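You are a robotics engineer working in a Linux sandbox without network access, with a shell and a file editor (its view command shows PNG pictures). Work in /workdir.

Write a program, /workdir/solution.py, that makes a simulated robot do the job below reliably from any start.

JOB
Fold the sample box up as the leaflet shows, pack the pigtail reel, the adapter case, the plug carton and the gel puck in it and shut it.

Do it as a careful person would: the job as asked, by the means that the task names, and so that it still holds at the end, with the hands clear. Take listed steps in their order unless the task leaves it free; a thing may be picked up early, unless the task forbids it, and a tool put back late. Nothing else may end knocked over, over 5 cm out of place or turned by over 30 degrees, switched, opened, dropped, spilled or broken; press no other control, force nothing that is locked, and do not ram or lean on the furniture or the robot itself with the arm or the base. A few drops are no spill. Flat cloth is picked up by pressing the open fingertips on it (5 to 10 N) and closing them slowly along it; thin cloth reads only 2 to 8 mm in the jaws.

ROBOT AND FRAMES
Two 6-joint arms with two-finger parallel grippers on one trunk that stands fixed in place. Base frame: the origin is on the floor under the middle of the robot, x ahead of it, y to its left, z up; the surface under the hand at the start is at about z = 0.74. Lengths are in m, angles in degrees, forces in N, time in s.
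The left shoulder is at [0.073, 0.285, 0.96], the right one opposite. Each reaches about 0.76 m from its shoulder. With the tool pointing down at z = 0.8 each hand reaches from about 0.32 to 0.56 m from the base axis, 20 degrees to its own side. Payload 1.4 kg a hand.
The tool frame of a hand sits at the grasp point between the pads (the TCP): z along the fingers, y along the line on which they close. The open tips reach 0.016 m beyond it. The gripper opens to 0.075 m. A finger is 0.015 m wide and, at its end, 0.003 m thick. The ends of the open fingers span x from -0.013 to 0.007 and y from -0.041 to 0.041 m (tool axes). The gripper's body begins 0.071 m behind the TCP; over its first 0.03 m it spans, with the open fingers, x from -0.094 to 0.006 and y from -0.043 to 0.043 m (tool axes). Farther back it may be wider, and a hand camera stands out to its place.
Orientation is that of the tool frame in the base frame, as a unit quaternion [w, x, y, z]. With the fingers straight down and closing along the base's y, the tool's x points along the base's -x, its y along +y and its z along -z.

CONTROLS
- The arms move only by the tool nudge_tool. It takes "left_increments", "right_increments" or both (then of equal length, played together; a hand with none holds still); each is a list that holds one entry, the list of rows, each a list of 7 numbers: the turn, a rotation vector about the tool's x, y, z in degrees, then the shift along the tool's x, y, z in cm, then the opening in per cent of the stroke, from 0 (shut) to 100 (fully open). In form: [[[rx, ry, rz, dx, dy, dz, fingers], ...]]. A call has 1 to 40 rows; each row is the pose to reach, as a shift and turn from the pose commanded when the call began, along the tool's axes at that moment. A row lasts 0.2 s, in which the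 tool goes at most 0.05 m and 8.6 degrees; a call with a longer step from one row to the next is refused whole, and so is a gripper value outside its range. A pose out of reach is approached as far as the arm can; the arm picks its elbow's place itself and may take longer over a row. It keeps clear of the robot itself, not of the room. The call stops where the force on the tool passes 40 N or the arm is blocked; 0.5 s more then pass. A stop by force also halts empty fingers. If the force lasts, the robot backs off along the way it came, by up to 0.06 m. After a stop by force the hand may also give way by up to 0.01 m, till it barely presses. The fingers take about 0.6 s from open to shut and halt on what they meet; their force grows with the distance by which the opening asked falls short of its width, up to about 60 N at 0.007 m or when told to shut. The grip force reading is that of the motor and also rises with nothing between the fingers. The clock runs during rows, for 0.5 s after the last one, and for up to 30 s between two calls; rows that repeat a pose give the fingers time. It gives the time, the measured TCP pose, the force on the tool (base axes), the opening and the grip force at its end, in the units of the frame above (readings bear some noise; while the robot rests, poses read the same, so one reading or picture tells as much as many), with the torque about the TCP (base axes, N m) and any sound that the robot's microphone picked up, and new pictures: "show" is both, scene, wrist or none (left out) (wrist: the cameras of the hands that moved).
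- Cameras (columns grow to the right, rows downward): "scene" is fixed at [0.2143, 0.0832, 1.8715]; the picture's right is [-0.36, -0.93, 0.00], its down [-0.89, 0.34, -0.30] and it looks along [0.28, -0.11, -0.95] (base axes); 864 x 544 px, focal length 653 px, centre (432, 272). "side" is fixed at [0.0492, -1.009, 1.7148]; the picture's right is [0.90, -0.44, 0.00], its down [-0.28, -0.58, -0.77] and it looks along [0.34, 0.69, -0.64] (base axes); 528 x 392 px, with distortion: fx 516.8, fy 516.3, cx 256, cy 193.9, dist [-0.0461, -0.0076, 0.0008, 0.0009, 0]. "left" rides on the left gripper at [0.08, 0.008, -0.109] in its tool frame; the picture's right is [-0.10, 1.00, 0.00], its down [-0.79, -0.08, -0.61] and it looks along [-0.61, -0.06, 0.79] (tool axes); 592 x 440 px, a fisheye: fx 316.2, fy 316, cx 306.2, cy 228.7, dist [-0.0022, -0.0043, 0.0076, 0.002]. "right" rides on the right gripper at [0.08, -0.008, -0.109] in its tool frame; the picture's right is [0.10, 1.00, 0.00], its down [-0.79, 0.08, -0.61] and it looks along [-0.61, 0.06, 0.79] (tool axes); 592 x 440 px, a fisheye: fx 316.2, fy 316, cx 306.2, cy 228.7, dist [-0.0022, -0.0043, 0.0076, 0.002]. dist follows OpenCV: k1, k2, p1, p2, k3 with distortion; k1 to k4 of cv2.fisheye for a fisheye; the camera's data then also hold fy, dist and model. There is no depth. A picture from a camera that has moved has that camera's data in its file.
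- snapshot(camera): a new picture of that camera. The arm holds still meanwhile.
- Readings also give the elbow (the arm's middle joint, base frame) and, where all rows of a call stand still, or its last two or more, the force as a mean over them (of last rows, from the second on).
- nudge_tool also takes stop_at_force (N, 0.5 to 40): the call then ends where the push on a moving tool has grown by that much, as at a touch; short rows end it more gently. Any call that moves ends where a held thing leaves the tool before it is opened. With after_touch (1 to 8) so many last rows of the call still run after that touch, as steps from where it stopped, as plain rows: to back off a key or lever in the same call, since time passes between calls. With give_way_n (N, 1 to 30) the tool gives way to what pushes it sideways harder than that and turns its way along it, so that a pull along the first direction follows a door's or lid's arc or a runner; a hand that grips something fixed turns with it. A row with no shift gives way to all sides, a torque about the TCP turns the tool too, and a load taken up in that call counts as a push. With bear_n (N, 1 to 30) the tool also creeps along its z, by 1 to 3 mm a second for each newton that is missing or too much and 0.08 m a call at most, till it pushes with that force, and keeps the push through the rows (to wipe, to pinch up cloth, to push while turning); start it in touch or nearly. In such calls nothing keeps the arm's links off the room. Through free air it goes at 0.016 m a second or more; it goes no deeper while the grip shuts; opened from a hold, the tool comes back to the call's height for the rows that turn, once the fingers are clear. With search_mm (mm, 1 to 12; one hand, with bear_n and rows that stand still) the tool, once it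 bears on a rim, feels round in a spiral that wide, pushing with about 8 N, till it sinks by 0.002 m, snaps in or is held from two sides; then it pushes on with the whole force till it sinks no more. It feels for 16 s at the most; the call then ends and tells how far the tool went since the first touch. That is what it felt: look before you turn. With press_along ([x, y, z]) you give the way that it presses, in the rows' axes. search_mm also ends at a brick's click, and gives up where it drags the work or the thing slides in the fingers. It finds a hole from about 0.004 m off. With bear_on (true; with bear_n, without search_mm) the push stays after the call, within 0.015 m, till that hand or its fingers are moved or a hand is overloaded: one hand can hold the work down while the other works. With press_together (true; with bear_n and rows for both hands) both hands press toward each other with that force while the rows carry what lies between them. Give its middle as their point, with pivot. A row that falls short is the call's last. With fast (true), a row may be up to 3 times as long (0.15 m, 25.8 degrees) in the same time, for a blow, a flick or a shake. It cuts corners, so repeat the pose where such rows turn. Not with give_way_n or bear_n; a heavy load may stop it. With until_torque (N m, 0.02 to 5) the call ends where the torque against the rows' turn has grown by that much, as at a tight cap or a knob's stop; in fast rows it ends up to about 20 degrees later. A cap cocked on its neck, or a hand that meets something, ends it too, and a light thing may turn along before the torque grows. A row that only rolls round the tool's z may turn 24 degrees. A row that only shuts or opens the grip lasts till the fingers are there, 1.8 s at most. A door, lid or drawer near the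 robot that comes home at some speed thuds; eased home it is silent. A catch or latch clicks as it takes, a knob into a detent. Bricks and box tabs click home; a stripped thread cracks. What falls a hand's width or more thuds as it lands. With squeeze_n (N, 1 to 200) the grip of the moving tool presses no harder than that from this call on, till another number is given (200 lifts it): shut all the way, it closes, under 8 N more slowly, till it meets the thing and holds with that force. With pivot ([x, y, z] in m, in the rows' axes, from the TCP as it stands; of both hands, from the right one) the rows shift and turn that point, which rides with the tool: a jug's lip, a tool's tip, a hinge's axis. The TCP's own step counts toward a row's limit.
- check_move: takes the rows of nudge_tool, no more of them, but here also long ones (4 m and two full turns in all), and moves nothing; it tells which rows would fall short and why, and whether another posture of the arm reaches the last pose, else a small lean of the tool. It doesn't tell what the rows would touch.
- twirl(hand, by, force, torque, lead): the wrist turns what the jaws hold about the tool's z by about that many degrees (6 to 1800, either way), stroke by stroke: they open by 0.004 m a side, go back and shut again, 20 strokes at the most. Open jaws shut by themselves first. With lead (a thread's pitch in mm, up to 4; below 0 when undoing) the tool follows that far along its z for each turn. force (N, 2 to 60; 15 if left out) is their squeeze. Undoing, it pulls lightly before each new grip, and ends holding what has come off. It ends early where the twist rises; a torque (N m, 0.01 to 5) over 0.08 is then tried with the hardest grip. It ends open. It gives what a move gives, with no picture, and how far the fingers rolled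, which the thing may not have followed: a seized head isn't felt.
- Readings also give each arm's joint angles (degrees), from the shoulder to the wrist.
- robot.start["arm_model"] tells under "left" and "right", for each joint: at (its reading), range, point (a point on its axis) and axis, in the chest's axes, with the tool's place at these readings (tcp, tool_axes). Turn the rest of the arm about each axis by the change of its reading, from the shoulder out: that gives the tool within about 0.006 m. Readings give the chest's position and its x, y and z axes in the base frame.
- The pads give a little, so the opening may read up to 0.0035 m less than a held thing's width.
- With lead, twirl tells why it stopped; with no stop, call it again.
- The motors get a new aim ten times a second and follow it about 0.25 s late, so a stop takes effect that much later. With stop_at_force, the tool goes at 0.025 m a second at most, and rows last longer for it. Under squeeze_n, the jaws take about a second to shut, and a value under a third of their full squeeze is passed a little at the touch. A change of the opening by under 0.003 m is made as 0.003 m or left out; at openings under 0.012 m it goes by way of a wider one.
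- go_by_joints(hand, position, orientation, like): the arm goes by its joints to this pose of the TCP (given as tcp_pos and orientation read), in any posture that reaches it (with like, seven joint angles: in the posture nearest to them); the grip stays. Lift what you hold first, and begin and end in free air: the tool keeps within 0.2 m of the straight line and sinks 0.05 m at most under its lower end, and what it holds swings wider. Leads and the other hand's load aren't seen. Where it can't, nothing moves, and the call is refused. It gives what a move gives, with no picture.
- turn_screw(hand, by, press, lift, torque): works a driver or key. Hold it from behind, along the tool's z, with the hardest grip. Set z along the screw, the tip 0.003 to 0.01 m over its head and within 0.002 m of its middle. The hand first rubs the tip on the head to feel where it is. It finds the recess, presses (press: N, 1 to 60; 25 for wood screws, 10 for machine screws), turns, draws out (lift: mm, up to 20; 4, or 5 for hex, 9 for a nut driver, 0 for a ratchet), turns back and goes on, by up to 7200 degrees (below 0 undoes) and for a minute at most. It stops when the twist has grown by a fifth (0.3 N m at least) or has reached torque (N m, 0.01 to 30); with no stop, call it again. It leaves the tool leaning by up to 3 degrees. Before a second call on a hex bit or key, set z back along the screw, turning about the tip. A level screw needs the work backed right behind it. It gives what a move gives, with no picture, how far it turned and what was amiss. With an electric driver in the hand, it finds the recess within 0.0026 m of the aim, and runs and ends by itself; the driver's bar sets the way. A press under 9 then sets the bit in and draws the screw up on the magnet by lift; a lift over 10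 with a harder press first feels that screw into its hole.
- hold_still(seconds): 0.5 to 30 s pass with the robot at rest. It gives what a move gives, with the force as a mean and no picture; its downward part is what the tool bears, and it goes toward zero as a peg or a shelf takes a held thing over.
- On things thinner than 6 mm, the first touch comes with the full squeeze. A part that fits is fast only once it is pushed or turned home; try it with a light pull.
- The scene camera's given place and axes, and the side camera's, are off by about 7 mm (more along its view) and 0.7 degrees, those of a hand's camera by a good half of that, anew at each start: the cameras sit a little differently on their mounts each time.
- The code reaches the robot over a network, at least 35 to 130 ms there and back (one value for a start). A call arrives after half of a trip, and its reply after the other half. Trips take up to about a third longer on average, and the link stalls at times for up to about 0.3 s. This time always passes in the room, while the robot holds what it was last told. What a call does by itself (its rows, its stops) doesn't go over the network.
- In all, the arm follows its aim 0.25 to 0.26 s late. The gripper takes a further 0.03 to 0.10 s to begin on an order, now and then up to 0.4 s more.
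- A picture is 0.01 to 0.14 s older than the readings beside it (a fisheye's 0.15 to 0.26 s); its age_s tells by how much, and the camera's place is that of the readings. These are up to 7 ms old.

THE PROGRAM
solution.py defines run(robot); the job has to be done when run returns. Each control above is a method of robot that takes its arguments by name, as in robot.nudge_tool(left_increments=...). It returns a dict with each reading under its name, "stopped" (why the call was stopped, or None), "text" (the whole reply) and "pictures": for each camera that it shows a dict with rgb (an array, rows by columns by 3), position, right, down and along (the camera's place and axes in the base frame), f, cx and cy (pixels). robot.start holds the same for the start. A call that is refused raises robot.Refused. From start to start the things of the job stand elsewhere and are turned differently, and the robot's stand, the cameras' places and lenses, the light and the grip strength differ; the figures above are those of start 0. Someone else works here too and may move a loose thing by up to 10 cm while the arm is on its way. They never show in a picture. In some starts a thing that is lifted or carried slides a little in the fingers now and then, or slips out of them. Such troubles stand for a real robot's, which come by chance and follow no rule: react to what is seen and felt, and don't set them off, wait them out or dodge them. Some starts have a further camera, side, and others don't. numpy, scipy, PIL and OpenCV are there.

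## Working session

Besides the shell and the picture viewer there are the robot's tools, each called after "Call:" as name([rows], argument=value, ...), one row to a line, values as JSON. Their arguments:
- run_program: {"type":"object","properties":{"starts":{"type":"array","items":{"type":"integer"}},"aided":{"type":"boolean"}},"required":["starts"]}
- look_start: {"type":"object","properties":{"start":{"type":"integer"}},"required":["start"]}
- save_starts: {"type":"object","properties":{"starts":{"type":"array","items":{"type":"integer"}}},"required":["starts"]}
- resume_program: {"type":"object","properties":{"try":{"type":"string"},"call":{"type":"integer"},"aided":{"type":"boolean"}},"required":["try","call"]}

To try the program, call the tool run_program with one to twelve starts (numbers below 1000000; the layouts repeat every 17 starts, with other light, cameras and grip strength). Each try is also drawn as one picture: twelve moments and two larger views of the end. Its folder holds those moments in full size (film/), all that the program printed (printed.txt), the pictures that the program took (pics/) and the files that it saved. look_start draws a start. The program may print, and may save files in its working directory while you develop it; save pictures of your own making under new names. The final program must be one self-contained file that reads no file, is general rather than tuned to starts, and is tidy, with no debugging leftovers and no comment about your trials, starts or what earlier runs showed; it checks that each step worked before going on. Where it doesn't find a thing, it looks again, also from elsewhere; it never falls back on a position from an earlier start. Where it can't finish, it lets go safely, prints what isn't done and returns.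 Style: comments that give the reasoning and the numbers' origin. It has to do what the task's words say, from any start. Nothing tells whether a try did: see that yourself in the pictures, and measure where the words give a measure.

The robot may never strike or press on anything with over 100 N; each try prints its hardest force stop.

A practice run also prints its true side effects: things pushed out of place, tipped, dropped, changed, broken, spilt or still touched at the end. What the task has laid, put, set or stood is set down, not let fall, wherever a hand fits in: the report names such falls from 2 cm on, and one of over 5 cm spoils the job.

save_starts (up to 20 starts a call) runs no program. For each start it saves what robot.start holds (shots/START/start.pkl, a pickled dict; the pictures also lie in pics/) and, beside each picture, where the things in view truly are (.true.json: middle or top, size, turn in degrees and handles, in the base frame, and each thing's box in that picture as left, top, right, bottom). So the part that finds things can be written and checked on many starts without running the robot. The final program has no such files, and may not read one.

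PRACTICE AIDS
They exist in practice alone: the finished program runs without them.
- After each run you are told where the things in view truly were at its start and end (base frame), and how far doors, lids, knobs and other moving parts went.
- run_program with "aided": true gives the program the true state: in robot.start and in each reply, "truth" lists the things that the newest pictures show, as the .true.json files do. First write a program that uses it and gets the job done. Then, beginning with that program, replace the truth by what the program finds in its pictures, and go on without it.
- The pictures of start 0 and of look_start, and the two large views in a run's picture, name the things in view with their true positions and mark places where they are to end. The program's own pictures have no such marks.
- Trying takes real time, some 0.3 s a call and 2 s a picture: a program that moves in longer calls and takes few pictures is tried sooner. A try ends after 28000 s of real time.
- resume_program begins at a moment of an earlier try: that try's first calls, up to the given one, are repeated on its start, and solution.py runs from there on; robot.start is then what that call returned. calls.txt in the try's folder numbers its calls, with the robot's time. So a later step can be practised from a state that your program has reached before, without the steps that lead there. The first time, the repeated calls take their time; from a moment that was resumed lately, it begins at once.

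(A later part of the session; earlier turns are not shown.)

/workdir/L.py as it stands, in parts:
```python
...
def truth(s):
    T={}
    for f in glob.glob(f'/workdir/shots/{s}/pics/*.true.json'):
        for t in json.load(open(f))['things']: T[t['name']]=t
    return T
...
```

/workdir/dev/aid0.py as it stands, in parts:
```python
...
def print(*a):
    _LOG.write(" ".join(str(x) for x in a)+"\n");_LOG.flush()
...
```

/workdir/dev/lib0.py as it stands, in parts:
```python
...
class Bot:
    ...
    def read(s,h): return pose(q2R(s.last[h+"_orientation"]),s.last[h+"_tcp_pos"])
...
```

```bash
cd /workdir && cat src/c_robot.py
```

```text
# ---------------------------------------------------------------- moving the soft arms

class Trouble(Exception):
    """A step has not worked."""


# A leg of a move: where the tool is truly to go, the jaws' gap, the force that the point `at` is to
# push with there, the length of a row, the number of rows to stay on for, and the torque to turn with.
Leg = namedtuple("Leg", "pose gap push step wait at twist", defaults=(None, ZERO, 0.02, 0, TIP, ZERO))

STIFFNESS = np.array([80, 80, 80, 10, 10, 10.0])  # N m per radian, from how far the joints yield to a push
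LAG = np.array([[-0.35, -1.35, -1.0, -0.9, -0.8, -0.6], [0.35, 1.0, 0.7, 0.8, 0.6, 0.6]])  # by friction, each way
SLACK = 0.125  # an arm 0.15 m from its command counts as blocked


def read_pose(reply, hand):
    return pose(Rotation.from_quat(np.roll(reply[hand + "_orientation"], -1)).as_matrix(), reply[hand + "_tcp_pos"])


def steps_between(A, B, length, degrees):
    D = inv(A) @ B
    return int(np.ceil(max(np.linalg.norm(D[:3, 3]) / length, np.linalg.norm(turn_of(D)) / degrees, 1e-3)))


class Arm:
    """Turns true poses and forces into rows that allow for the joints' offsets, friction and give."""

    def __init__(self, hand, start, estimate):
        self.hand, self.estimate = hand, estimate
        self.command = self.reading = read_pose(start, hand)
        self.gap = self.gap_read = start[hand + "_finger_gap"]
        self.push, self.lead, self.lag = np.zeros(6), np.zeros(6), LAG
        self.aim = self.read_joints()
        pic = start["pictures"][hand]
        self.given_mount = inv(self.reading) @ camera_pose(pic)
        self.mount, self.mount_fit = fit_mount(pic, self.given_mount, self.gap)

    def read_joints(self):
        return joints(self.hand, self.reading)[0]

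    def true_joints(self):
        return self.read_joints() + self.estimate.offsets(self.hand)

    def pose(self):
        return tool_at(self.hand, self.true_joints())

    def aimed_pose(self):
        return tool_at(self.hand, self.aim + self.estimate.offsets(self.hand))

    def trim(self):
        """At rest in free air: learns from its miss how far each joint trails its command that way."""
        miss = self.aim - self.read_joints()
        self.lag = np.clip(self.lag + 0.7 * miss * (self.lead == self.lag), LAG - 0.8, LAG + 0.8)
        self.aim, self.lead = self.read_joints(), self.lead + miss

    def row(self, q, gap, push, at):
        """The pose to command so that the joints truly come to q."""
        before, self.aim = self.aim, q - self.estimate.offsets(self.hand)
        self.lead = np.clip(self.lead + 8 * (self.aim - before), *self.lag)
        give, plain = np.degrees(torques(self.hand, q, at, push) / STIFFNESS), tool_at(self.hand, self.aim)
        for share in np.arange(1, 0, -0.05):
            T = tool_at(self.hand, np.clip(self.aim + self.lead + share * give, LOW + 2, HIGH - 2))
            if np.linalg.norm(T[:3, 3] - plain[:3, 3]) < SLACK:
                break
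        self.gap, self.push = self.gap if gap is None else gap, push
        return T, self.gap

    def rows(self, legs):
        """Straight lines to legs that name a pose; a sweep of the joints to those that name six angles."""
        rows, last = [], self.command
        for leg in legs:
            q0, A, push = self.aim + self.estimate.offsets(self.hand), self.aimed_pose(), self.push
            more = np.r_[leg.push, leg.twist] - push
            if leg.pose.ndim == 1:
                n = max(steps_between(A, tool_at(self.hand, leg.pose), leg.step, 7), int(abs(leg.pose - q0).max() / 7))
                path = [q0 + (leg.pose - q0) * (i + 1) / n for i in range(n)]
            else:
                n = max(steps_between(A, leg.pose, leg.step, 6), int(np.linalg.norm(more) / 4))
                path, margins = zip(*(joints(self.hand, between(A, leg.pose, (i + 1) / n)) for i in range(n)))
                if min(margins) < -4:
                    raise Trouble(f"a pose is out of the {self.hand} hand's reach")
            for i, q in enumerate(path):
                T, gap = self.row(q, leg.gap, push + more * (i + 1) / n, leg.at)
                parts = steps_between(last, T, 0.049, 8.5)  # the longest row allowed
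                rows += [(between(last, T, (j + 1) / parts), gap) for j in range(parts)]
                last = T
            rows += rows[-1:] * leg.wait
        return rows


class Rig:
    """The robot with what is known of it and of the box."""

    def __init__(self, robot):
        self.robot, self.estimate = robot, Estimate()
        self.arms = {hand: Arm(hand, robot.start, self.estimate) for hand in HANDS}
        self.reply, self.items, self.rests = robot.start, make_items(), {}

    def call(self, control, **arguments):
        reply = getattr(self.robot, control)(**arguments)
        if "time" in reply:
            self.reply = reply
            for hand, arm in self.arms.items():
                before = arm.read_joints()
                arm.reading, arm.gap_read = read_pose(reply, hand), reply[hand + "_finger_gap"]
                travel = np.linalg.norm(arm.read_joints() - before)
                if travel > 0.3:
                    self.estimate.arm_moved(hand, travel)
        return reply

    def move(self, legs, **options):
        """Plays each hand's legs together; raises Trouble where the robot stops them."""
        try:
            rows = {hand: self.arms[hand].rows(legs[hand]) for hand in legs}
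            count = max(map(len, rows.values()))
            for hand in rows:
                rows[hand] += rows[hand][-1:] * (count - len(rows[hand]))
            for k in range(0, count, 40):
                arguments = {}
                for hand in rows:
                    arm, part = self.arms[hand], rows[hand][k:k + 40]
                    steps = [(inv(arm.command) @ T, min(100, 100 * gap / STROKE)) for T, gap in part]
                    arguments[hand + "_increments"] = [
                        [np.r_[turn_of(D), 100 * D[:3, 3], opening].tolist() for D, opening in steps]]
                    arm.command = part[-1][0]
                reply = self.call("nudge_tool", show="none", **arguments, **options)
                if reply["stopped"] or "out of reach" in reply["text"]:
                    for hand in rows:
                        self.arms[hand].command = self.arms[hand].reading
                    raise Trouble(reply["stopped"] or "an arm fell short of its pose")
        except Trouble:
            for arm in map(self.arms.get, legs):
                arm.aim, arm.push, arm.lead = arm.read_joints(), np.zeros(6), np.zeros(6)
            raise

    def go(self, hand, *legs, **options):
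        self.move({hand: legs}, **options)

    def picture(self, camera, settle=True):
        """A fisheye's picture is up to 0.26 s old, so the arm first comes to rest."""
        if settle and camera in HANDS:
            self.call("hold_still", seconds=0.5)
        pic = dict(self.call("snapshot", camera=camera)["pictures"][camera])
        if camera in HANDS:
            arm = self.arms[camera]
            pic.update(hand=camera, mount=arm.mount, joints=joints(camera, camera_pose(pic) @ inv(arm.given_mount))[0])
        return pic

    def look(self, camera):
        return self.estimate.update(self.picture(camera))

    def place_of(self, panel="base", angles=()):
        """The motion that takes a panel from the flat blank to the table, with these creases changed."""
        return self.estimate.box() @ frames({**self.estimate.angles(), **dict(angles)})[panel]


# Corners of the gripper's body, of its wider rail, of the wrist and of the camera.
HULL = np.array([(x, s * y, z) for s in (-1, 1) for x, y, z in (
    (-0.094, 0.043, -0.071), (0.006, 0.043, -0.071), (-0.094, 0.055, -0.1), (0.006, 0.055, -0.1),
    (-0.085, 0.04, -0.2), (0.0, 0.04, -0.2), (0.1, 0.02, -0.1))])


def ease(hand, poses):
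    """The least room along these poses, in degrees to a joint's limit or in mm round the hand's body.

    Besides the table there is the robot's own beam, which reaches to x = 0.16 and up to z = 0.855."""
    def room(T):
        x, _, z = apply(T, HULL).T
        return min(joints(hand, T)[1] - 2, 1000 * min(z.min() - TABLE - 0.006, np.maximum(x - 0.17, z - 0.865).min()))

    return min(map(room, poses))


def easiest(hand, options, poses_of, cost=lambda option: 0):
    """The option whose poses leave 12 degrees of room, or come nearest to that, at the least cost."""
    score, best = max(((min(12, ease(hand, poses_of(o))) - cost(o), k) for k, o in enumerate(options)))
    if ease(hand, poses_of(options[best])) < 0:
        raise Trouble(f"the {hand} hand can't reach")
    return options[best]


def travel(rig, hand, T, gap=None, height=0.09):
    """Goes up to a height over the table, sweeps across by the joints and comes down to T."""
    def raised(T):
        return shift(max(0, TABLE + height - apply(T, TIP)[2]) * UP) @ T

    up = Leg(raised(rig.arms[hand].aimed_pose()), step=0.035)
    rig.go(hand, up, Leg(joints(hand, raised(T))[0], gap, step=0.04), Leg(T, step=0.025))


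def park(rig, hand, height=0.09):
    """Beside the work and out of the scene camera's view of it."""
    travel(rig, hand, tool([0.26, 0, -1], -X, [0.33, 0.33 * SIDE[hand], TABLE + 0.17]), STROKE, height)


def home_in(rig, hand, target, within=0.002):
    """Looks and corrects in free air until the fingertips stand at target(), which follows the estimate."""
    arm = rig.arms[hand]
    for _ in range(3):
        rig.look(hand)
        miss = np.linalg.norm(apply(arm.pose(), TIP) - apply(target(), TIP))
        if miss < within:
            return
        arm.trim()
        rig.go(hand, Leg(target()))
```

```bash
cd /workdir && cat src/d_items.py dev/f1.py dev/f2.py
```

```text
# ---------------------------------------------------------------- the four items

GENTLE = 8  # N: holds these light things and doesn't dent the carton


def own_hand(point):
    return "left" if point[1] > 0 else "right"


def spot(rig, pic, items):
    for item in items:
        T = find_item(pic, rig.estimate.camera(pic), item)
        if T is not None:
            item.pose = T


def search(rig, items):
    """Looks for the items from above, then with each hand's camera from several places."""
    for item in items:
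        item.pose = None
    for hand in HANDS:
        park(rig, hand)
    spot(rig, rig.picture("scene"), items)
    for x, y in ((0.3, 0.38), (0.45, 0.4), (0.46, 0.18), (0.3, 0.15)):
        for hand in HANDS:
            missing = [item for item in items if item.pose is None]
            if missing:
                place = np.array([x, y * SIDE[hand], TABLE + 0.2])
                outward = unit((place - shoulder(hand)) * [1, 1, 0])
                travel(rig, hand, tool(0.5 * outward - UP, -outward, place))
                spot(rig, rig.picture(hand), missing)
                park(rig, hand)
    for item in items:
        if item.pose is None:
            raise Trouble(f"the {item.name} can't be found")


def room_at(rig, points, but):
    """How far points on the table are from the rims of the other items."""
    others = [item for item in rig.items if item is not but and not item.packed]
    return min((np.linalg.norm(np.array(points)[:, :2] - item.pose[:2, 3], axis=1).min()
                - np.linalg.norm(item.corners[0, :2]) for item in others), default=1)


def plan_grasp(rig, hand, item, goal):
    """A grip across the item's width, in its own frame, that suits both where it lies and goal."""
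    def grip(option):
        yaw, lean, tilt = option
        R = turn(yaw * UP) @ turn(lean * Y) @ turn(tilt * X)
        return tool(-R[:, 2], R[:, 0], (0.005 + 0.006 * sin(abs(lean)) + item.width / 2 * sin(abs(tilt))) * UP)

    def cost(option):
        tips = [apply(item.pose @ grip(option), finger(s, STROKE)) for s in (-1, 1)]
        return abs(option[1]) / 6 + abs(option[2]) + max(0, 0.02 - room_at(rig, tips, item)) * 1000

    def poses(option):
        G = grip(option)
        return [shift(height * UP) @ T for T in (item.pose @ G, goal(G) @ G) for height in (0, 0.045)]

    yaws, tilts = (range(0, 360, 30), [0]) if item.round else ((0, 180), (0, -5, 5, -10, 10))
    return grip(easiest(hand, [(y, a, t) for y in yaws for a in range(-48, 49, 6) for t in tilts], poses, cost))


def holds(rig, hand, item):
    return -0.006 < rig.arms[hand].gap_read - item.width < 0.004


def pick(rig, hand, item, goal):
    """Takes the item where the hand's camera now sees it; gives the grip in the item's frame."""
    arm, G = rig.arms[hand], plan_grasp(rig, hand, item, goal)
    travel(rig, hand, shift(0.04 * UP) @ item.pose @ G, STROKE)
    for _ in range(5):
        pic = rig.picture(hand)
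        T = find_item(pic, rig.estimate.camera(pic), item)
        if T is None:
            raise Trouble(f"the {item.name} is no longer where it was")
        yaw = yaw_of(item.pose) + (0 if item.round else wrap(yaw_of(T) - yaw_of(item.pose), 180))
        before, item.pose = item.pose, pose(turn(yaw * UP), T[:3, 3])
        if np.linalg.norm(before[:3, 3] - T[:3, 3]) > 0.03 or abs(yaw - yaw_of(before)) > 15:
            G = plan_grasp(rig, hand, item, goal)
            travel(rig, hand, shift(0.04 * UP) @ item.pose @ G)
            continue
        above = shift(0.028 * UP) @ item.pose @ G
        if np.linalg.norm(apply(above, TIP) - apply(arm.pose(), TIP)) < 0.003:
            break
        arm.trim()
        rig.go(hand, Leg(above))
    rig.go(hand, Leg(item.pose @ G, step=0.008), Leg(item.pose @ G, 0, wait=7), squeeze_n=GENTLE)
    if not holds(rig, hand, item):
        raise Trouble(f"the {item.name} isn't in the jaws")
    return G


def set_aside(rig, item):
    """Moves an item out of the way of the folding, keeping it low."""
    hand = own_hand(item.pose[:3, 3])
    blank = np.concatenate([apply(rig.estimate.box(), RIM[1])[:, :2]])

    def badness(place):
        room = min(room_at(rig, [place], item), np.linalg.norm(blank - place, axis=1).min() + 0.02)
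        return 20 * max(0, 0.075 - room) + abs(place[0] - 0.36) + 0.3 * np.linalg.norm(place - item.pose[:2, 3])

    place = min((np.array([x, y * SIDE[hand]]) for x in np.arange(0.28, 0.5, 0.01) for y in (0.45, 0.48)), key=badness)

    def goal(G):
        """The item turned so that the hand's camera comes to face the robot."""
        return on_table(*place, 180 - yaw_of(G))

    G = pick(rig, hand, item, goal)
    A, B = item.pose @ G, goal(G) @ G
    height = 0.014 if room_at(rig, np.linspace(item.pose[:2, 3], place, 20), item) > 0.055 else 0.034
    item.pose = None
    rig.go(hand, Leg(shift(height * UP) @ A, step=0.008),
           Leg(joints(hand, shift(height * UP) @ B)[0], step=0.025), Leg(B, push=-2 * UP, step=0.006))
    if not holds(rig, hand, item):
        raise Trouble(f"the {item.name} has slipped")
    rig.go(hand, Leg(B, STROKE, wait=2), Leg(shift(0.05 * UP) @ B))
    item.pose = goal(G)


def slide_blank(rig, goal):
    """Draws the flat blank to goal with both hands: fingers grip card (0.8) better than the mat does (0.5)."""
    start = rig.estimate.box()
    swing = wrap(yaw_of(goal) - yaw_of(start))
    points = {hand: apply(inv(start), start[:3, 3] + turn(-swing / 2 * UP) @ (0.11 * SIDE[hand] * Y) + CARD * UP)
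              for hand in HANDS}

    def touching(hand, B, pitch, height=0.001):
        place = apply(B, points[hand]) + height * UP
        outward = unit((place - shoulder(hand)) * [1, 1, 0])
        return tool(outward * sin(pitch) - UP * cos(pitch) - 0.2 * SIDE[hand] * Y, -outward, place)

    pitch = {hand: easiest(hand, range(-10, 50, 4), lambda a: [touching(hand, B, a, 0.03) for B in (start, goal)],
                           lambda a: abs(a) / 6) for hand in HANDS}
    for hand in HANDS:
        travel(rig, hand, touching(hand, start, pitch[hand], 0.02), 0)
    start = rig.estimate.box()
    legs = {}
    for hand in HANDS:
        path = [touching(hand, between(start, goal, t), pitch[hand]) for t in np.linspace(0, 1, 13)]
        drag = unit(path[-1][:3, 3] - path[0][:3, 3])
        legs[hand] = [Leg(path[0], step=0.01), Leg(path[0], push=-10 * UP, wait=1),
                      *[Leg(T, push=4 * drag - 10 * UP, step=0.03) for T in path[1:]],
                      Leg(path[-1], push=-10 * UP, wait=1), Leg(path[-1]), Leg(shift(0.05 * UP) @ path[-1])]
    rig.move(legs)
    rig.estimate.put_box(goal, 12, 4)
def s_look(rig):
    for h in HANDS: park(rig, h)
    E = rig.estimate; p = rig.picture("scene"); E.put_box(find_blank(p, E.camera(p)), 10, 3); E.update(p)
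    rig.look("left"); rig.look("right")
def s_items(rig):
    spot(rig, rig.picture("scene"), rig.items)
    missing = [i for i in rig.items if i.pose is None]
    if missing: log("search", [i.name for i in missing]); search(rig, missing)
    for item in sorted(rig.items, key=lambda i: -abs(i.pose[1, 3])):
        if abs(item.pose[1, 3]) < .43:
            set_aside(rig, item); log(item.name, item.pose[:2, 3])
def s_slide(rig):
    for h in HANDS: park(rig, h)
    rig.look("scene")
    slide_blank(rig, on_table(.385, -.045, 90 * np.sign(yaw_of(rig.estimate.box())) - 3))
    for h in HANDS: rig.look(h)
    for h in HANDS: park(rig, h)
    rig.look("scene")
def check(rig, n, lo, hi=999):
    rig.note("state"); assert lo < rig.true[n] < hi, n
def s_side(hand):
    def f(rig): fold_side(rig, hand); check(rig, ("side", side_of(rig, hand)), 70)
    return f
def s_ears(s):
    def f(rig):
        hand = next(h for h in HANDS if side_of(rig, h) == s)
        park(rig, hand); press(rig, OTHER[hand], (-.055 * s, 0), 18)
        for end in (1, -1): fold_ear(rig, hand, end); check(rig, ("ear", s, end), 70)
        let_up(rig, OTHER[hand])
    return f
def s_turn(rig):
    turn_box(rig, on_table(.39, .03, 180)); rig.note("turned")
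def s_front(rig):
    raise_front(rig); check(rig, "front", 45)
def s_roll(rig):
    roll_front(rig)
def s_curl(rig):
    curl_front(rig); rig.last = {}; rig.note('curled')
STAGES = [("look", s_look), ("items", s_items), ("slide", s_slide), ("side1", s_side("right")), ("side2", s_side("left")), ("ears1", s_ears(-1)), ("ears2", s_ears(1)), ("turn", s_turn), ("front", s_front), ("curl", s_curl)]
def run(robot): stages(robot, STAGES)
def s_curl(rig):
    hand, front = "left", 51; top = 100; C = ("front", "top", "inner")
    def angles(roll): return {"front": front, "top": roll / 2, "inner": roll / 2}
    def leg(roll, torque, down):
        T = rig.place_of("inner", angles(roll)) @ G
        push, axis = -down * UP, -rig.estimate.box()[:3, 0]
        arm = apply(T, TIP) - apply(rig.place_of("top", angles(roll)), PANELS["inner"][1])
        return Leg(T, push=push, twist=torque * axis - (np.cross(arm, push) @ axis) * axis)
    G = plan_pinch(hand, [rig.place_of("inner", angles(roll)) for roll in (0, top / 2, top)], (0, -0.147), Y)
    pinch(rig, hand, "inner", G, 0.027)
    def note(m): rig.call("hold_still", seconds=.5); log(m, rig.hand_state(hand), [round(rig.true[c]) for c in C], moments(rig, hand, C), rig.tbox["centre"])
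    for roll in (0, 10, 20, 30, 45, 60, 80, 100):
        rig.go(hand, leg(roll, min(.4, roll * .012), min(4, 1 + roll * .1))); rig.picture(hand, False); note(roll)
    rig.call("hold_still", seconds=5); rig.picture(hand, False); note("held")
    for roll in (90, 80, 70, 60, 50):
        rig.go(hand, leg(roll, max(0, (roll - 59) * .01), max(1, (roll - 59) * .1))); rig.picture(hand, False); note(roll)
def run(robot): stages(robot, [("front", None), ("curl", s_curl)])
```

```bash
cd /workdir && cat src/e_fold.py
```

```text
# ---------------------------------------------------------------- pinching, holding and creasing

SET = 0.59  # a crease that is held bent for some seconds keeps this share of the angle
SPRING = 7.5  # N m per radian and m of crease, from how far the wrist yields in folding
THROUGH_CARD = (0.0008, 0.005)  # what the jaws read with one layer of card in them


def spring(panel, angle, rest=0):
    """The torque that bends a crease to this angle; about half of a new bend sets at once."""
    _, _, axis, outline = PANELS[panel]
    return SPRING * np.ptp(outline @ axis[:2]) * np.radians(np.clip(angle - rest, 0, angle / 2 + 5))


def away(rig):
    """+1 where the lid's end of the box points away from the robot, else -1."""
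    return int(np.sign(rig.estimate.box()[0, 1]))


def side_of(rig, hand):
    """The sign of the box's x at the side that is nearer to this hand."""
    return int(np.sign(rig.estimate.box()[1, 0]) * SIDE[hand])


def press(rig, hand, point, force, lean=25):
    """Holds the box down at a point of it with the shut fingers, which lean out of the other hand's way."""
    def target(option, height=0.0):
        pitch, flip = option
        z = turn(-pitch * Y) @ (-UP * cos(lean) - SIDE[hand] * Y * sin(lean))
        return tool(z, flip * X, apply(rig.estimate.box(), [*point, CARD + 0.001 + height]))

    way = easiest(hand, [(pitch, flip) for pitch in range(-10, 31, 5) for flip in (-1, 1)],
                  lambda o: [target(o), target(o, 0.04)], lambda o: abs(o[0]) / 5)
    travel(rig, hand, target(way, 0.015), 0)
    home_in(rig, hand, lambda: target(way, 0.015), 0.005)
    rig.go(hand, Leg(target(way), step=0.005), Leg(target(way), push=-force * UP))


def let_up(rig, hand):
    rig.go(hand, Leg(rig.arms[hand].aimed_pose()))
    park(rig, hand)


def plan_pinch(hand, places, point, into, leans=range(-40, 41, 5)):
    """The grip on a panel, in the flat blank's frame, that the hand can keep through these places of it.

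    The fingertips lie at `point`; the fingers run along `into`, leaning in the card's plane as little as may be."""
    def grip(option):
        z = turn(option[0] * UP) @ into
        return tool(z, option[1] * np.cross(UP, z), np.array([*point, CARD / 2]))

    options = [(lean, flip) for lean in leans for flip in (-1, 1)]
    return grip(easiest(hand, options, lambda o: [P @ grip(o) for P in places], lambda o: abs(o[0]) / 8))


def shut_on_card(rig, hand, leg):
    rig.go(hand, leg._replace(gap=0, wait=5), squeeze_n=200)
    if not THROUGH_CARD[0] < rig.arms[hand].gap_read < THROUGH_CARD[1]:
        raise Trouble(f"the {hand} hand hasn't got the card")


def pinch(rig, hand, panel, G, depth, gap=0.04, ahead=0):
    """Takes a standing panel over its edge; the hand may come turned `ahead` degrees into the fold."""
    def taken():
        return rig.place_of(panel, {panel: rig.estimate.angles()[panel] + ahead}) @ G

    def astride(back=0.0):
        return shift(apply(rig.place_of(panel) @ G, TIP) - apply(taken(), TIP)) @ taken() @ shift(-back * UP)

    travel(rig, hand, astride(depth + 0.012), gap)
    home_in(rig, hand, lambda: astride(depth + 0.012), 0.003)
    rig.go(hand, Leg(astride(), step=0.01))
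    shut_on_card(rig, hand, Leg(taken(), step=0.006))
    rig.estimate.expect(panel, rig.estimate.angles()[panel] + ahead, 4)


def bending(rig, G, crease, angle, torque, span, panel=None):
    """The leg that holds a pinched panel with a crease at this angle.

    Where no other hand holds the box, the table takes the torque `span` from the crease, so the hand presses down."""
    place = rig.place_of(crease, {crease: angle})
    T = rig.place_of(panel or crease, {crease: angle}) @ G
    axis, push = place[:3, :3] @ PANELS[crease][2], -(1.5 + torque / span) * UP
    torque -= np.cross(apply(T, TIP) - apply(place, PANELS[crease][1]), push) @ axis
    return Leg(T, push=push, twist=torque * axis)


def crease_over(rig, hand, G, crease, top, span=np.inf, panel=None):
    """Folds a pinched panel to `top`, waits for the card to set, follows it back and opens the jaws."""
    start, rest, held = rig.estimate.angles()[crease], SET * top, spring(crease, top, SET * top)
    before = rig.rests.get(crease, 0)
    rig.go(hand, *[bending(rig, G, crease, a, spring(crease, a, before), span, panel)
                   for a in np.arange(top, start, -5)[::-1]], bending(rig, G, crease, top, held, span, panel))
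    rig.call("hold_still", seconds=5)
    rig.note("held", hand)
    rig.go(hand, *[bending(rig, G, crease, a, spring(crease, a, rest), span, panel)
                   for a in np.linspace(top, rest, 10)])
    rig.rests[crease] = rest
    rig.estimate.expect(crease, rest, 5)
    follow_grip(rig, hand, panel or crease, G)


def follow_grip(rig, hand, panel, G):
    """The box slides with a pinch, so the hand's pose tells where it has got to."""
    if not THROUGH_CARD[0] < rig.arms[hand].gap_read < THROUGH_CARD[1]:
        raise Trouble(f"the card has slipped from the {hand} hand")
    grip = frames(rig.estimate.angles())[panel] @ G
    B = on_table(0, 0, yaw_of(rig.arms[hand].pose() @ inv(grip)))
    rig.estimate.put_box(shift(apply(rig.arms[hand].pose(), TIP) - apply(B @ grip, TIP)) @ B, 6, 4)


def unhand(rig, hand, depth, gap=0.04):
    T = rig.arms[hand].aimed_pose()
    rig.go(hand, Leg(T, gap, wait=2), Leg(T @ shift(-(depth + 0.02) * UP), step=0.015))
    rig.look(hand)


# ---------------------------------------------------------------- the leaflet's steps

def raise_ear(rig, hand):
    """Gives the far ear a set, so that a finger can get under the flat blank.

    A finger stands on the table, pushes its pad against the ear's bevelled corner and lifts it by friction."""
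    s, end = side_of(rig, hand), away(rig)
    ear, gap = ("ear", s, end), 0.045
    corner = np.array([s * 0.1296, 0.1156 if end > 0 else -0.1218, 0.0007])
    inward = np.array([-0.89 * s, -0.45 * end, 0])

    def leg(option, offset=ZERO, force=ZERO, at_angle=0, **more):
        lean, flip = option
        z = (inward * sin(8) - UP * cos(8)) * cos(lean) + np.cross(UP, inward) * sin(lean)
        x = flip * np.cross(inward * cos(8) + UP * sin(8), z)
        point = finger(-np.sign(np.cross(z, x) @ inward), gap)
        B, F = rig.estimate.box(), frames({ear: at_angle})[ear]
        return Leg(B @ tool(z, x, apply(F, corner) + offset, point), gap, (B @ F)[:3, :3] @ force, at=point, **more)

    way = easiest(hand, [(lean, flip) for lean in range(-24, 25, 3) for flip in (-1, 1)],
                  lambda o: [leg(o, at_angle=a).pose for a in (0, 50)], lambda o: abs(o[0]) / 3)
    travel(rig, hand, leg(way, 0.012 * (UP - inward)).pose, gap)
    home_in(rig, hand, lambda: leg(way, 0.012 * (UP - inward)).pose)
    rig.go(hand, leg(way, -0.01 * inward, -2 * UP, step=0.004), leg(way, ZERO, 4 * inward - 2 * UP, step=0.004),
           leg(way, ZERO, 8 * inward - 2 * UP, wait=2),
           *[leg(way, ZERO, 7 * inward + 1.5 * UP, a, step=0.004) for a in (8, 16, 24)])
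    # The soft arm trails by a varying amount, so the lift goes on until the fingertip is high enough.
    for angle in range(30, 73, 6):
        rig.go(hand, leg(way, ZERO, 6 * inward + 1.5 * UP, angle, step=0.004))
        _, y, z = apply(inv(rig.estimate.box()) @ rig.arms[hand].pose(), leg(way).at)
        if z > 0.031:
            break
    rig.call("hold_still", seconds=3)
    rig.note("ear up", hand)
    rig.go(hand, leg(way, -0.03 * inward, ZERO, angle))
    rig.estimate.box_touched()
    rig.estimate.expect(ear, 20, 10)
    rig.look(hand)


def fold_side(rig, hand):
    """Step 2. The side is turned by its far ear, whose crease is stiff that way."""
    s, end, holder = side_of(rig, hand), away(rig), OTHER[hand]
    side, ear, slope, top = ("side", s), ("ear", s, end), 35, 136
    press(rig, holder, (-0.04 * s, 0.03 * end), 18)
    raise_ear(rig, hand)
    G = plan_pinch(hand, [rig.place_of(side, {side: a}) for a in (slope, 90, top)], (0.1135 * s, 0.103 * end), -s * X)

    def under(back=0.0, up=0.0):
        """With the jaws 0.04 m open, the lower fingertip just clears the table."""
        offset = (back - 0.007 * sin(slope)) * s * X + (up + 0.007 * cos(slope)) * UP
        return shift(rig.estimate.box()[:3, :3] @ offset) @ rig.place_of(side, {side: slope}) @ G

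    inward = -s * rig.estimate.box()[:3, 0]
    travel(rig, hand, under(0.04, 0.012), 0.04)
    home_in(rig, hand, lambda: under(0.035, 0.008))
    rig.go(hand, Leg(under(0.03), push=-2 * UP, step=0.004), Leg(under(), push=3 * inward - UP, step=0.005))
    rig.note("under", hand)
    rig.estimate.expect(ear, 0, 5)
    shut_on_card(rig, hand, bending(rig, G, side, slope, spring(side, slope), 0.16, ear))
    rig.note("pinched", hand)
    rig.estimate.expect(side, slope, 4)
    let_up(rig, holder)
    crease_over(rig, hand, G, side, top, 0.16, ear)
    rig.estimate.expect(ear, 8, 8)
    unhand(rig, hand, 0.021)


def fold_ear(rig, hand, end, top=140):
    """Step 3, while the other hand holds the box. At the near ear the wrist can't roll all the way."""
    s = side_of(rig, hand)
    ear, ahead = ("ear", s, end), 0 if end == away(rig) else 40
    G = plan_pinch(hand, [rig.place_of(ear, {ear: a}) for a in np.linspace(ahead, top, 6)],
                   (0.1135 * s, 0.103 * end), -s * X, range(-20, 21, 5))
    pinch(rig, hand, ear, G, 0.021, 0.05, ahead)
    rig.note("pinched", hand)
    crease_over(rig, hand, G, ear, top)
    unhand(rig, hand, 0.021, 0.03)


def take_side(rig, hand, s, places):
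    """Pinches the middle of a side, in a way that suits these places of the box."""
    F = frames(rig.estimate.angles())["side", s]
    G = plan_pinch(hand, [B @ F for B in places], (0.1115 * s, 0), -s * X)
    pinch(rig, hand, ("side", s), G, 0.025)
    return G


def turn_box(rig, goal):
    """The hand whose wrist has room for it turns the box by its own side."""
    hand = "left" if away(rig) > 0 else "right"
    s = side_of(rig, hand)
    park(rig, OTHER[hand])
    G = take_side(rig, hand, s, [between(rig.estimate.box(), goal, t) for t in np.linspace(0, 1, 4)])
    start, grip = rig.estimate.box(), frames(rig.estimate.angles())["side", s] @ G
    rig.go(hand, *[Leg(shift(0.01 * UP) @ between(start, goal, t) @ grip) for t in np.linspace(0, 1, 10)],
           Leg(goal @ grip, push=-UP, step=0.005))
    follow_grip(rig, hand, ("side", s), G)
    unhand(rig, hand, 0.025)


def raise_front(rig):
    """Step 4. The right hand tilts the box on the lid's end, so that the left one can take the front wall."""
    def tilted(angle):
        return rig.estimate.box() @ about(0.3 * Y, -angle * X)

    lying, held, tilt, top = rig.estimate.box(), ("side", 1), 15, 94
    G = plan_pinch("left", [tilted(tilt)] + [rig.place_of("front", {"front": a}) for a in (30, 60, top)],
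                   (0, -0.109), Y, range(-10, 11, 5))
    G = G @ shift(0.008 * X)  # the fingers flare to one side, and have to pass between the ears
    park(rig, "left")
    grip = take_side(rig, "right", 1, [lying, tilted(tilt)])
    grip = frames(rig.estimate.angles())[held] @ grip
    rig.go("right", *[Leg(tilted(a) @ grip) for a in (3, 7, 11, tilt)])
    B = rig.arms["right"].pose() @ inv(grip)
    rig.note("tilted", "right")
    travel(rig, "left", B @ G @ shift(-0.085 * UP), 0.06)
    rig.note("before", "left")
    rig.go("left", Leg(B @ G, step=0.015))
    shut_on_card(rig, "left", Leg(B @ G))
    rig.note("pinched", "left")
    T = rig.arms["right"].aimed_pose()
    rig.go("right", Leg(T, 0.04, wait=2), Leg(T @ shift(-0.045 * UP), step=0.015))
    park(rig, "right")
    down = bending(rig, G, "front", 30, spring("front", 30), 0.15)
    rig.go("left", down._replace(step=0.012))
    rig.note("down", "left")
    rig.estimate.expect("front", 30, 4)
    crease_over(rig, "left", G, "front", top, 0.15)
    unhand(rig, "left", 0.065)


def curl_front(rig, top=100):
    """Step 5 begins: the inner wall is pinched and turned, so that the two upper creases take a set."""
    hand, front = "left", rig.estimate.angles()["front"]

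    def angles(roll):
        return {"front": front, "top": roll / 2, "inner": roll / 2}

    def leg(roll, rest):
        """A push straight down on the top crease keeps most of the torque off the front wall's foot."""
        T, torque = rig.place_of("inner", angles(roll)) @ G, spring("inner", roll / 2, rest / 2)
        push, axis = -min(20, 1 + torque / 0.035) * UP, -rig.estimate.box()[:3, 0]
        arm = apply(T, TIP) - apply(rig.place_of("top", angles(roll)), PANELS["inner"][1])
        return Leg(T, push=push, twist=torque * axis - (np.cross(arm, push) @ axis) * axis)

    G = plan_pinch(hand, [rig.place_of("inner", angles(roll)) for roll in (0, top / 2, top)], (0, -0.147), Y)
    pinch(rig, hand, "inner", G, 0.027)
    for rolls in ((10, 20, 30), (40, 50, 60), (70, 80, 90, top)):
        rig.go(hand, *[leg(roll, 0) for roll in rolls])
        rig.note(f"curl {rolls[-1]} tau {spring('inner', rolls[-1] / 2):.2f}", hand)
    rig.call("hold_still", seconds=5)
    rig.note("held", hand)
    rig.go(hand, *[leg(roll, SET * top) for roll in np.linspace(top, SET * top, 8)])
    for crease, angle in angles(SET * top).items():
        rig.estimate.expect(crease, angle, 5)
    follow_grip(rig, hand, "inner", G)
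    unhand(rig, hand, 0.027)


def roll_front(rig):
    """Step 5. One finger pushes the inner wall over the ears; then the jaws squeeze both walls together."""
    hand, gap, rest = "left", 0.06, rig.estimate.angles()["front"]
    spot_ = np.array([0, -0.1284 - 0.034, 0])
    foot = PANELS["front"][1]

    def pushing(roll, flip, clear=0.0):
        """The leg that has the two upper creases bent by `roll` together, from the balance of torques."""
        front = rest
        for _ in range(4):
            F = frames({"front": front, "top": roll / 2, "inner": roll / 2})["inner"]
            point, drag = apply(F, spot_), np.interp(roll, (40, 110), (-0.35, 0.4))
            force = spring("inner", roll / 2) / 0.037 * (F[:3, 2] - drag * F[:3, 1])
            front = np.clip(rest - np.cross(point - foot, force)[0] / spring("front", 90, 89), rest, 90)
        lean = np.interp(roll, (90, 140), (28, 10))
        z, B = Y * sin(lean) - UP * cos(lean), rig.estimate.box()
        at = finger(np.sign(np.cross(z, flip * X) @ Y), gap + 0.003)
        return Leg(B @ tool(z, flip * X, point - (clear + 0.0015) * F[:3, 2], at), gap, B[:3, :3] @ force, at=at), front

    def squeezing(flip, gap, down, **more):
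        B = rig.estimate.box()
        T = tool(-UP, flip * X, np.array([0, -0.073, 0.012]))
        return Leg(B @ T, gap, -down * UP, twist=-spring("front", 90, rest) * B[:3, 0], **more)

    flip = easiest(hand, (-1, 1), lambda flip: [pushing(roll, flip)[0].pose for roll in (0, 60, 140)])
    press(rig, "right", (0, 0.06), 20, 35)
    travel(rig, hand, pushing(0, flip, 0.025)[0].pose, gap, 0.12)
    home_in(rig, hand, lambda: pushing(0, flip, 0.025)[0].pose)
    rig.go(hand, pushing(0, flip)[0]._replace(step=0.008))
    for rolls in ((3, 6, 10), (15, 20, 25, 30), (40, 50, 60), (70, 80, 90), (100, 110, 120), (130, 140)):
        rig.go(hand, *[pushing(roll, flip)[0]._replace(step=0.008) for roll in rolls])
        rig.note(f"roll {rolls[-1]} front {pushing(rolls[-1], flip)[1]:.0f} F{pushing(rolls[-1], flip)[0].push.round()}", hand)
    A, B = rig.arms[hand].aimed_pose(), squeezing(flip, 0, 0).pose
    for t in (0.3, 0.6, 0.8, 1):
        rig.go(hand, squeezing(flip, gap * (1 - t), 20)._replace(pose=between(A, B, t), wait=2))
        rig.note(f"squeeze {t}", hand)
    rig.call("hold_still", seconds=5)
    rig.note("held", hand)
    rig.go(hand, squeezing(flip, 0, 6), Leg(B), Leg(B, 0.04, wait=3))
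    rig.note("open", hand)
```

```bash
cd /workdir && cat L.py v.py; ls runs | tail -8; ls runs/033_start8 runs/033_start8/film; ls pics | head -50; cat runs/033_start8/log.txt | cut -c1-220; cat start0/pics/000_scene.true.json 2>/dev/null | head -c 3000; ls start0/pics
```

```text
import glob,sys,pickle,json,time
for f in sorted(glob.glob('/workdir/src/[a-e]_*.py')): exec(open(f).read())
from PIL import Image
np.set_printoptions(precision=3, suppress=True, linewidth=200)
def rdir(n=None): return sorted(glob.glob('/workdir/runs/*'))[-1] if n is None else glob.glob(f'/workdir/runs/{n:03d}_*')[0]
def load(n=None): return pickle.load(open(rdir(n)+'/log.pkl','rb'))
def shot(k,n=None):
    p,e,true,tbox=pickle.load(open(rdir(n)+f'/p{k:03d}.pkl','rb'));E=Estimate();E.__dict__.update(e);return p,E,true,tbox
def show(ims,cols=3,scale=1,out='/workdir/pics/m.png'):
    ims=[cv2.resize(i,None,fx=scale,fy=scale,interpolation=cv2.INTER_AREA) for i in ims]
    h=max(i.shape[0] for i in ims);w=max(i.shape[1] for i in ims);W=np.zeros((h*((len(ims)+cols-1)//cols),w*cols,3),np.uint8)
    for j,i in enumerate(ims): W[j//cols*h:j//cols*h+i.shape[0],j%cols*w:j%cols*w+i.shape[1]]=i
    Image.fromarray(W).save(out)
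def truth(s):
    T={}
    for f in glob.glob(f'/workdir/shots/{s}/pics/*.true.json'):
        for t in json.load(open(f))['things']: T[t['name']]=t
    return T
def start(s): return pickle.load(open(f'/workdir/shots/{s}/start.pkl','rb'))
def overlay(p,E,scale=1):
    im=cv2.resize(p['rgb'],None,fx=scale,fy=scale,interpolation=cv2.INTER_CUBIC);panel,P,uv,n,d=silhouette(p,inv(E.box())@E.camera(p),E.angles())[:5]
    for u in uv: cv2.circle(im,(int(u[0]*scale),int(u[1]*scale)),0 if scale==1 else 1,(255,0,0),-1)
    return im
exec(open('L.py').read())
n=int(sys.argv[1]); ks=[int(k) for k in sys.argv[2:]]
show([shot(k,n)[0]['rgb'] for k in ks],3 if len(ks)!=4 else 2,0.7)
026_start8
027_start8
028_start8
029_start8
030_start8
031_start8
032_start8
033_start8
runs/033_start8:
calls.txt
ck_curl.pkl
film
film.png
log.txt
p286.pkl
p289.pkl
p292.pkl
p297.pkl
p300.pkl
p303.pkl
p306.pkl
p309.pkl
p312.pkl
p315.pkl
p318.pkl
p321.pkl
p324.pkl
p327.pkl
p330.pkl
p333.pkl
p336.pkl
pics
printed.txt
sag.txt
solution.py

runs/033_start8/film:
00_448s.png
01_448s.png
02_448s.png
03_472s.png
04_472s.png
05_472s.png
06_472s.png
07_472s.png
08_472s.png
09_496s.png
10_496s.png
11_496s.png
leaf.png
m.png
m0.png
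m1.png
m2.png
[286] look left n145 l tip[  22 -137   85] miss[ 0  0 -1][0 0 0] g40.3/0 F[ 0 -1  1] box 0.392 0.028 1 y-179 t0 e[-1  3 -1]-1 front=51/56 S+=78/76 E+-=82/83 E++=82/84 S-=78/77 E--=82/83 E-+=82/83
[289] look left n185 l tip[  20 -134   89] miss[-3  0  3][0 1 0] g40.3/0 F[-2 -1  1] box 0.392 0.028 1 y-179 t0 e[-1  2 -1]-1 
[292] look left n171 l tip[  26 -134   83] miss[ 3 -1 -4][ 0 -1  0] g40.3/0 F[0 1 2] box 0.392 0.028 1 y-179 t0 e[-1  2 -1]-1 front=51/55 S+=78/77
0 l tip[  -1 -122   56] miss[-1 -2 -1][0 0 1] g2.1/60 F[-2  0  2] [45, 2, 3] Mfront=-0.14 Mtop=-0.06 Minner=-0.05 [0.393, 0.026, 0.742]
10 l tip[   1 -115   59] miss[1 2 1][1 0 0] g2.1/60 F[0 0 1] [48, 5, 6] Mfront=0.09 Mtop=0.13 Minner=0.13 [0.39, 0.025, 0.742]
20 l tip[   1 -111   61] miss[1 3 1][1 0 0] g2.1/60 F[-1  1  1] [48, 10, 11] Mfront=0.12 Mtop=0.18 Minner=0.19 [0.39, 0.025, 0.742]
30 l tip[   1 -108   62] miss[1 2 0][0 0 0] g2.1/60 F[0 0 5] [46, 14, 20] Mfront=0.12 Mtop=0.26 Minner=0.27 [0.39, 0.025, 0.742]
45 l tip[   1 -104   61] miss[1 1 0][0 0 0] g2.1/60 F[-1  0  4] [43, 14, 38] Mfront=0.11 Mtop=0.25 Minner=0.27 [0.389, 0.025, 0.742]
60 l tip[  1 -97  60] miss[ 1  2 -1][ 0  0 -1] g2.1/60 F[0 0 4] [43, 14, 53] Mfront=0.10 Mtop=0.20 Minner=0.21 [0.389, 0.025, 0.742]
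80 l tip[  1 -90  57] miss[1 2 0][ 0  0 -1] g2.1/60 F[ 0 -1  3] [43, 12, 75] Mfront=0.15 Mtop=0.20 Minner=0.20 [0.389, 0.025, 0.742]
100 l tip[  0 -86  52] miss[ 0  1 -1][ 0  0 -1] g2.1/61 F[-1 -2  3] [43, 10, 97] Mfront=0.14 Mtop=0.19 Minner=0.19 [0.39, 0.027, 0.742]
held l tip[  0 -86  52] miss[0 2 0][ 0  0 -1] g2.1/60 F[-1 -1  2] [44, 10, 97] Mfront=0.12 Mtop=0.16 Minner=0.16 [0.39, 0.027, 0.742]
90 l tip[  4 -94  56] miss[ 4 -4  1][-2  0  0] g2.1/60 F[1 1 2] [46, 6, 90] Mfront=-0.09 Mtop=0.01 Minner=0.02 [0.385, 0.033, 0.742]
80 l tip[  4 -97  58] miss[ 4 -4  1][-2  0  0] g2.1/60 F[0 1 2] [47, 5, 81] Mfront=-0.14 Mtop=-0.04 Minner=-0.03 [0.384, 0.033, 0.742]
70 l tip[   3 -100   60] miss[ 3 -4  1][-2  0  0] g2.1/60 F[0 1 2] [46, 4, 72] Mfront=-0.10 Mtop=-0.02 Minner=-0.00 [0.385, 0.032, 0.742]
60 l tip[   2 -101   61] miss[ 2 -1  0][-1  0  0] g2.1/60 F[-1  1  1] [45, 2, 64] Mfront=-0.11 Mtop=-0.06 Minner=-0.05 [0.387, 0.028, 0.742]
50 l tip[   2 -103   61] miss[ 2  0 -1][-1  0  0] g2.1/60 F[-2  1  1] [44, 1, 57] Mfront=-0.16 Mtop=-0.09 Minner=-0.07 [0.387, 0.025, 0.742]
=== mark curl call 338 t=496
000_left.json
000_left.png
000_right.json
000_right.png
000_scene.json
000_scene.png
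000_side.json
000_side.png
```

View /workdir/start0/pics/000_scene.png

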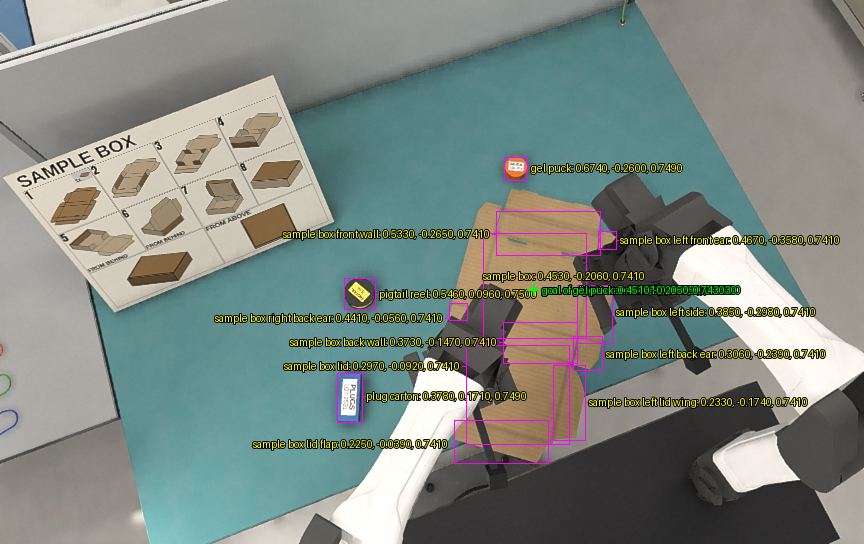

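View /workdir/pics/leaf.png

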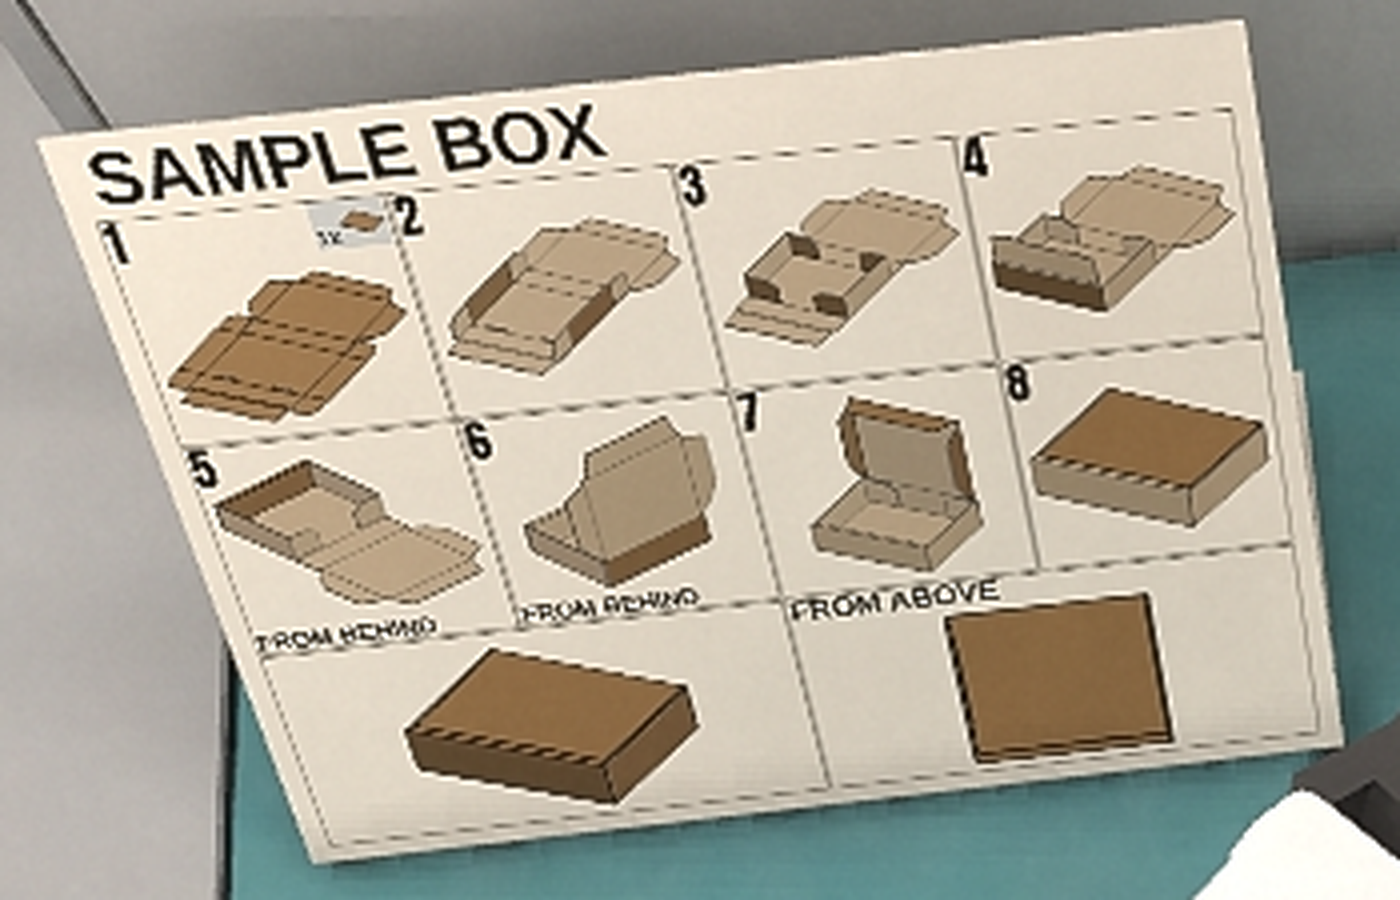

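View /workdir/runs/033_start8/film/11_496s.png

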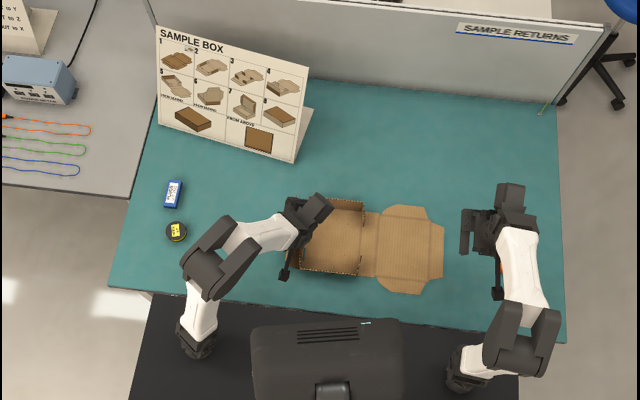

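```bash
cd /workdir && python3 -c "
exec(open('L.py').read())
T=truth(8)
for k,v in T.items(): print(k,{a:b for a,b in v.items() if a not in('name','box')})
" | cut -c1-330
```

```text
sample box {'centre': [0.405, -0.031, 0.741], 'size': [0.183, 0.153, 0.003], 'yaw': -89.0, 'tilt': 0, 'foot_top_z': [0.74, 0.743]}
pigtail reel {'centre': [0.48, 0.312, 0.75], 'size': [0.054, 0.054, 0.02], 'yaw': 4.0, 'tilt': 0, 'foot_top_z': [0.74, 0.76]}
sample box inside {'top': [0.406, -0.031, 0.743], 'size': [0.156, 0.116], 'yaw': -89.0}
adapter case {'centre': [0.579, -0.227, 0.75], 'size': [0.068, 0.046, 0.02], 'yaw': -121.0, 'tilt': 0, 'foot_top_z': [0.74, 0.76]}
plug carton {'centre': [0.269, 0.209, 0.749], 'size': [0.08, 0.036, 0.019], 'yaw': -17.0, 'tilt': 0, 'foot_top_z': [0.74, 0.759]}
gel puck {'centre': [0.45, -0.275, 0.749], 'size': [0.042, 0.04, 0.018], 'yaw': 174.0, 'tilt': 0, 'foot_top_z': [0.74, 0.758]}
sample box left front ear {'centre': [0.302, 0.082, 0.741], 'handles': [[0.279, 0.073, 0.741]], 'moves': 'turns', 'axis': [-0.01, 1.0, 0.0], 'pivot': [0.33, 0.083, 0.741], 'now': -0.0, 'shut_open': [90.0, 0.0]}
sample box left side {'centre': [0.403, 0.083, 0.741], 'moves': 'turns', 'axis': [1.0, 0.01, 0.0], 'pivot': [0.404, 0.061, 0.741], 'now': 0.0, 'shut_open': [90.0, 0.0]}
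sample box front wall {'centre': [0.305, -0.032, 0.741], 'moves': 'turns', 'axis': [-0.01, 1.0, 0.0], 'pivot': [0.328, -0.032, 0.741], 'now': -0.0, 'shut_open': [90.0, 0.0]}
sample box wall top {'centre': [0.279, -0.032, 0.741], 'moves': 'turns', 'axis': [-0.01, 1.0, 0.0], 'pivot': [0.283, -0.032, 0.741], 'now': -0.0, 'shut_open': [90.0, 0.0]}
sample box inner wall {'centre': [0.254, -0.032, 0.741], 'handles': [[0.24, -0.032, 0.741]], 'moves': 'turns', 'axis': [-0.01, 1.0, 0.0], 'pivot': [0.276, -0.032, 0.741], 'now': 0.0, 'shut_open': [90.0, 0.0]}
sample box left back ear {'centre': [0.502, 0.084, 0.741], 'handles': [[0.521, 0.075, 0.741]], 'moves': 'turns', 'axis': [0.01, -1.0, 0.0], 'pivot': [0.476, 0.085, 0.741], 'now': 0.0, 'shut_open': [90.0, 0.0]}
sample box back wall {'centre': [0.504, -0.03, 0.741], 'moves': 'turns', 'axis': [0.01, -1.0, 0.0], 'pivot': [0.481, -0.03, 0.741], 'now': -0.0, 'shut_open': [90.0, 0.0]}
sample box right front ear {'centre': [0.304, -0.146, 0.741], 'handles': [[0.282, -0.142, 0.741]], 'moves': 'turns', 'axis': [-0.01, 1.0, 0.0], 'pivot': [0.333, -0.146, 0.741], 'now': -0.0, 'shut_open': [90.0, 0.0]}
sample box left lid wing {'centre': [0.6, 0.076, 0.741], 'handles': [[0.61, 0.088, 0.741]], 'moves': 'turns', 'axis': [1.0, 0.01, 0.0], 'pivot': [0.597, 0.058, 0.741], 'now': 0.0, 'shut_open': [90.0, 0.0]}
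sample box right side {'centre': [0.406, -0.145, 0.741], 'moves': 'turns', 'axis': [-1.0, -0.01, 0.0], 'pivot': [0.406, -0.122, 0.741], 'now': 0.0, 'shut_open': [90.0, 0.0]}
```

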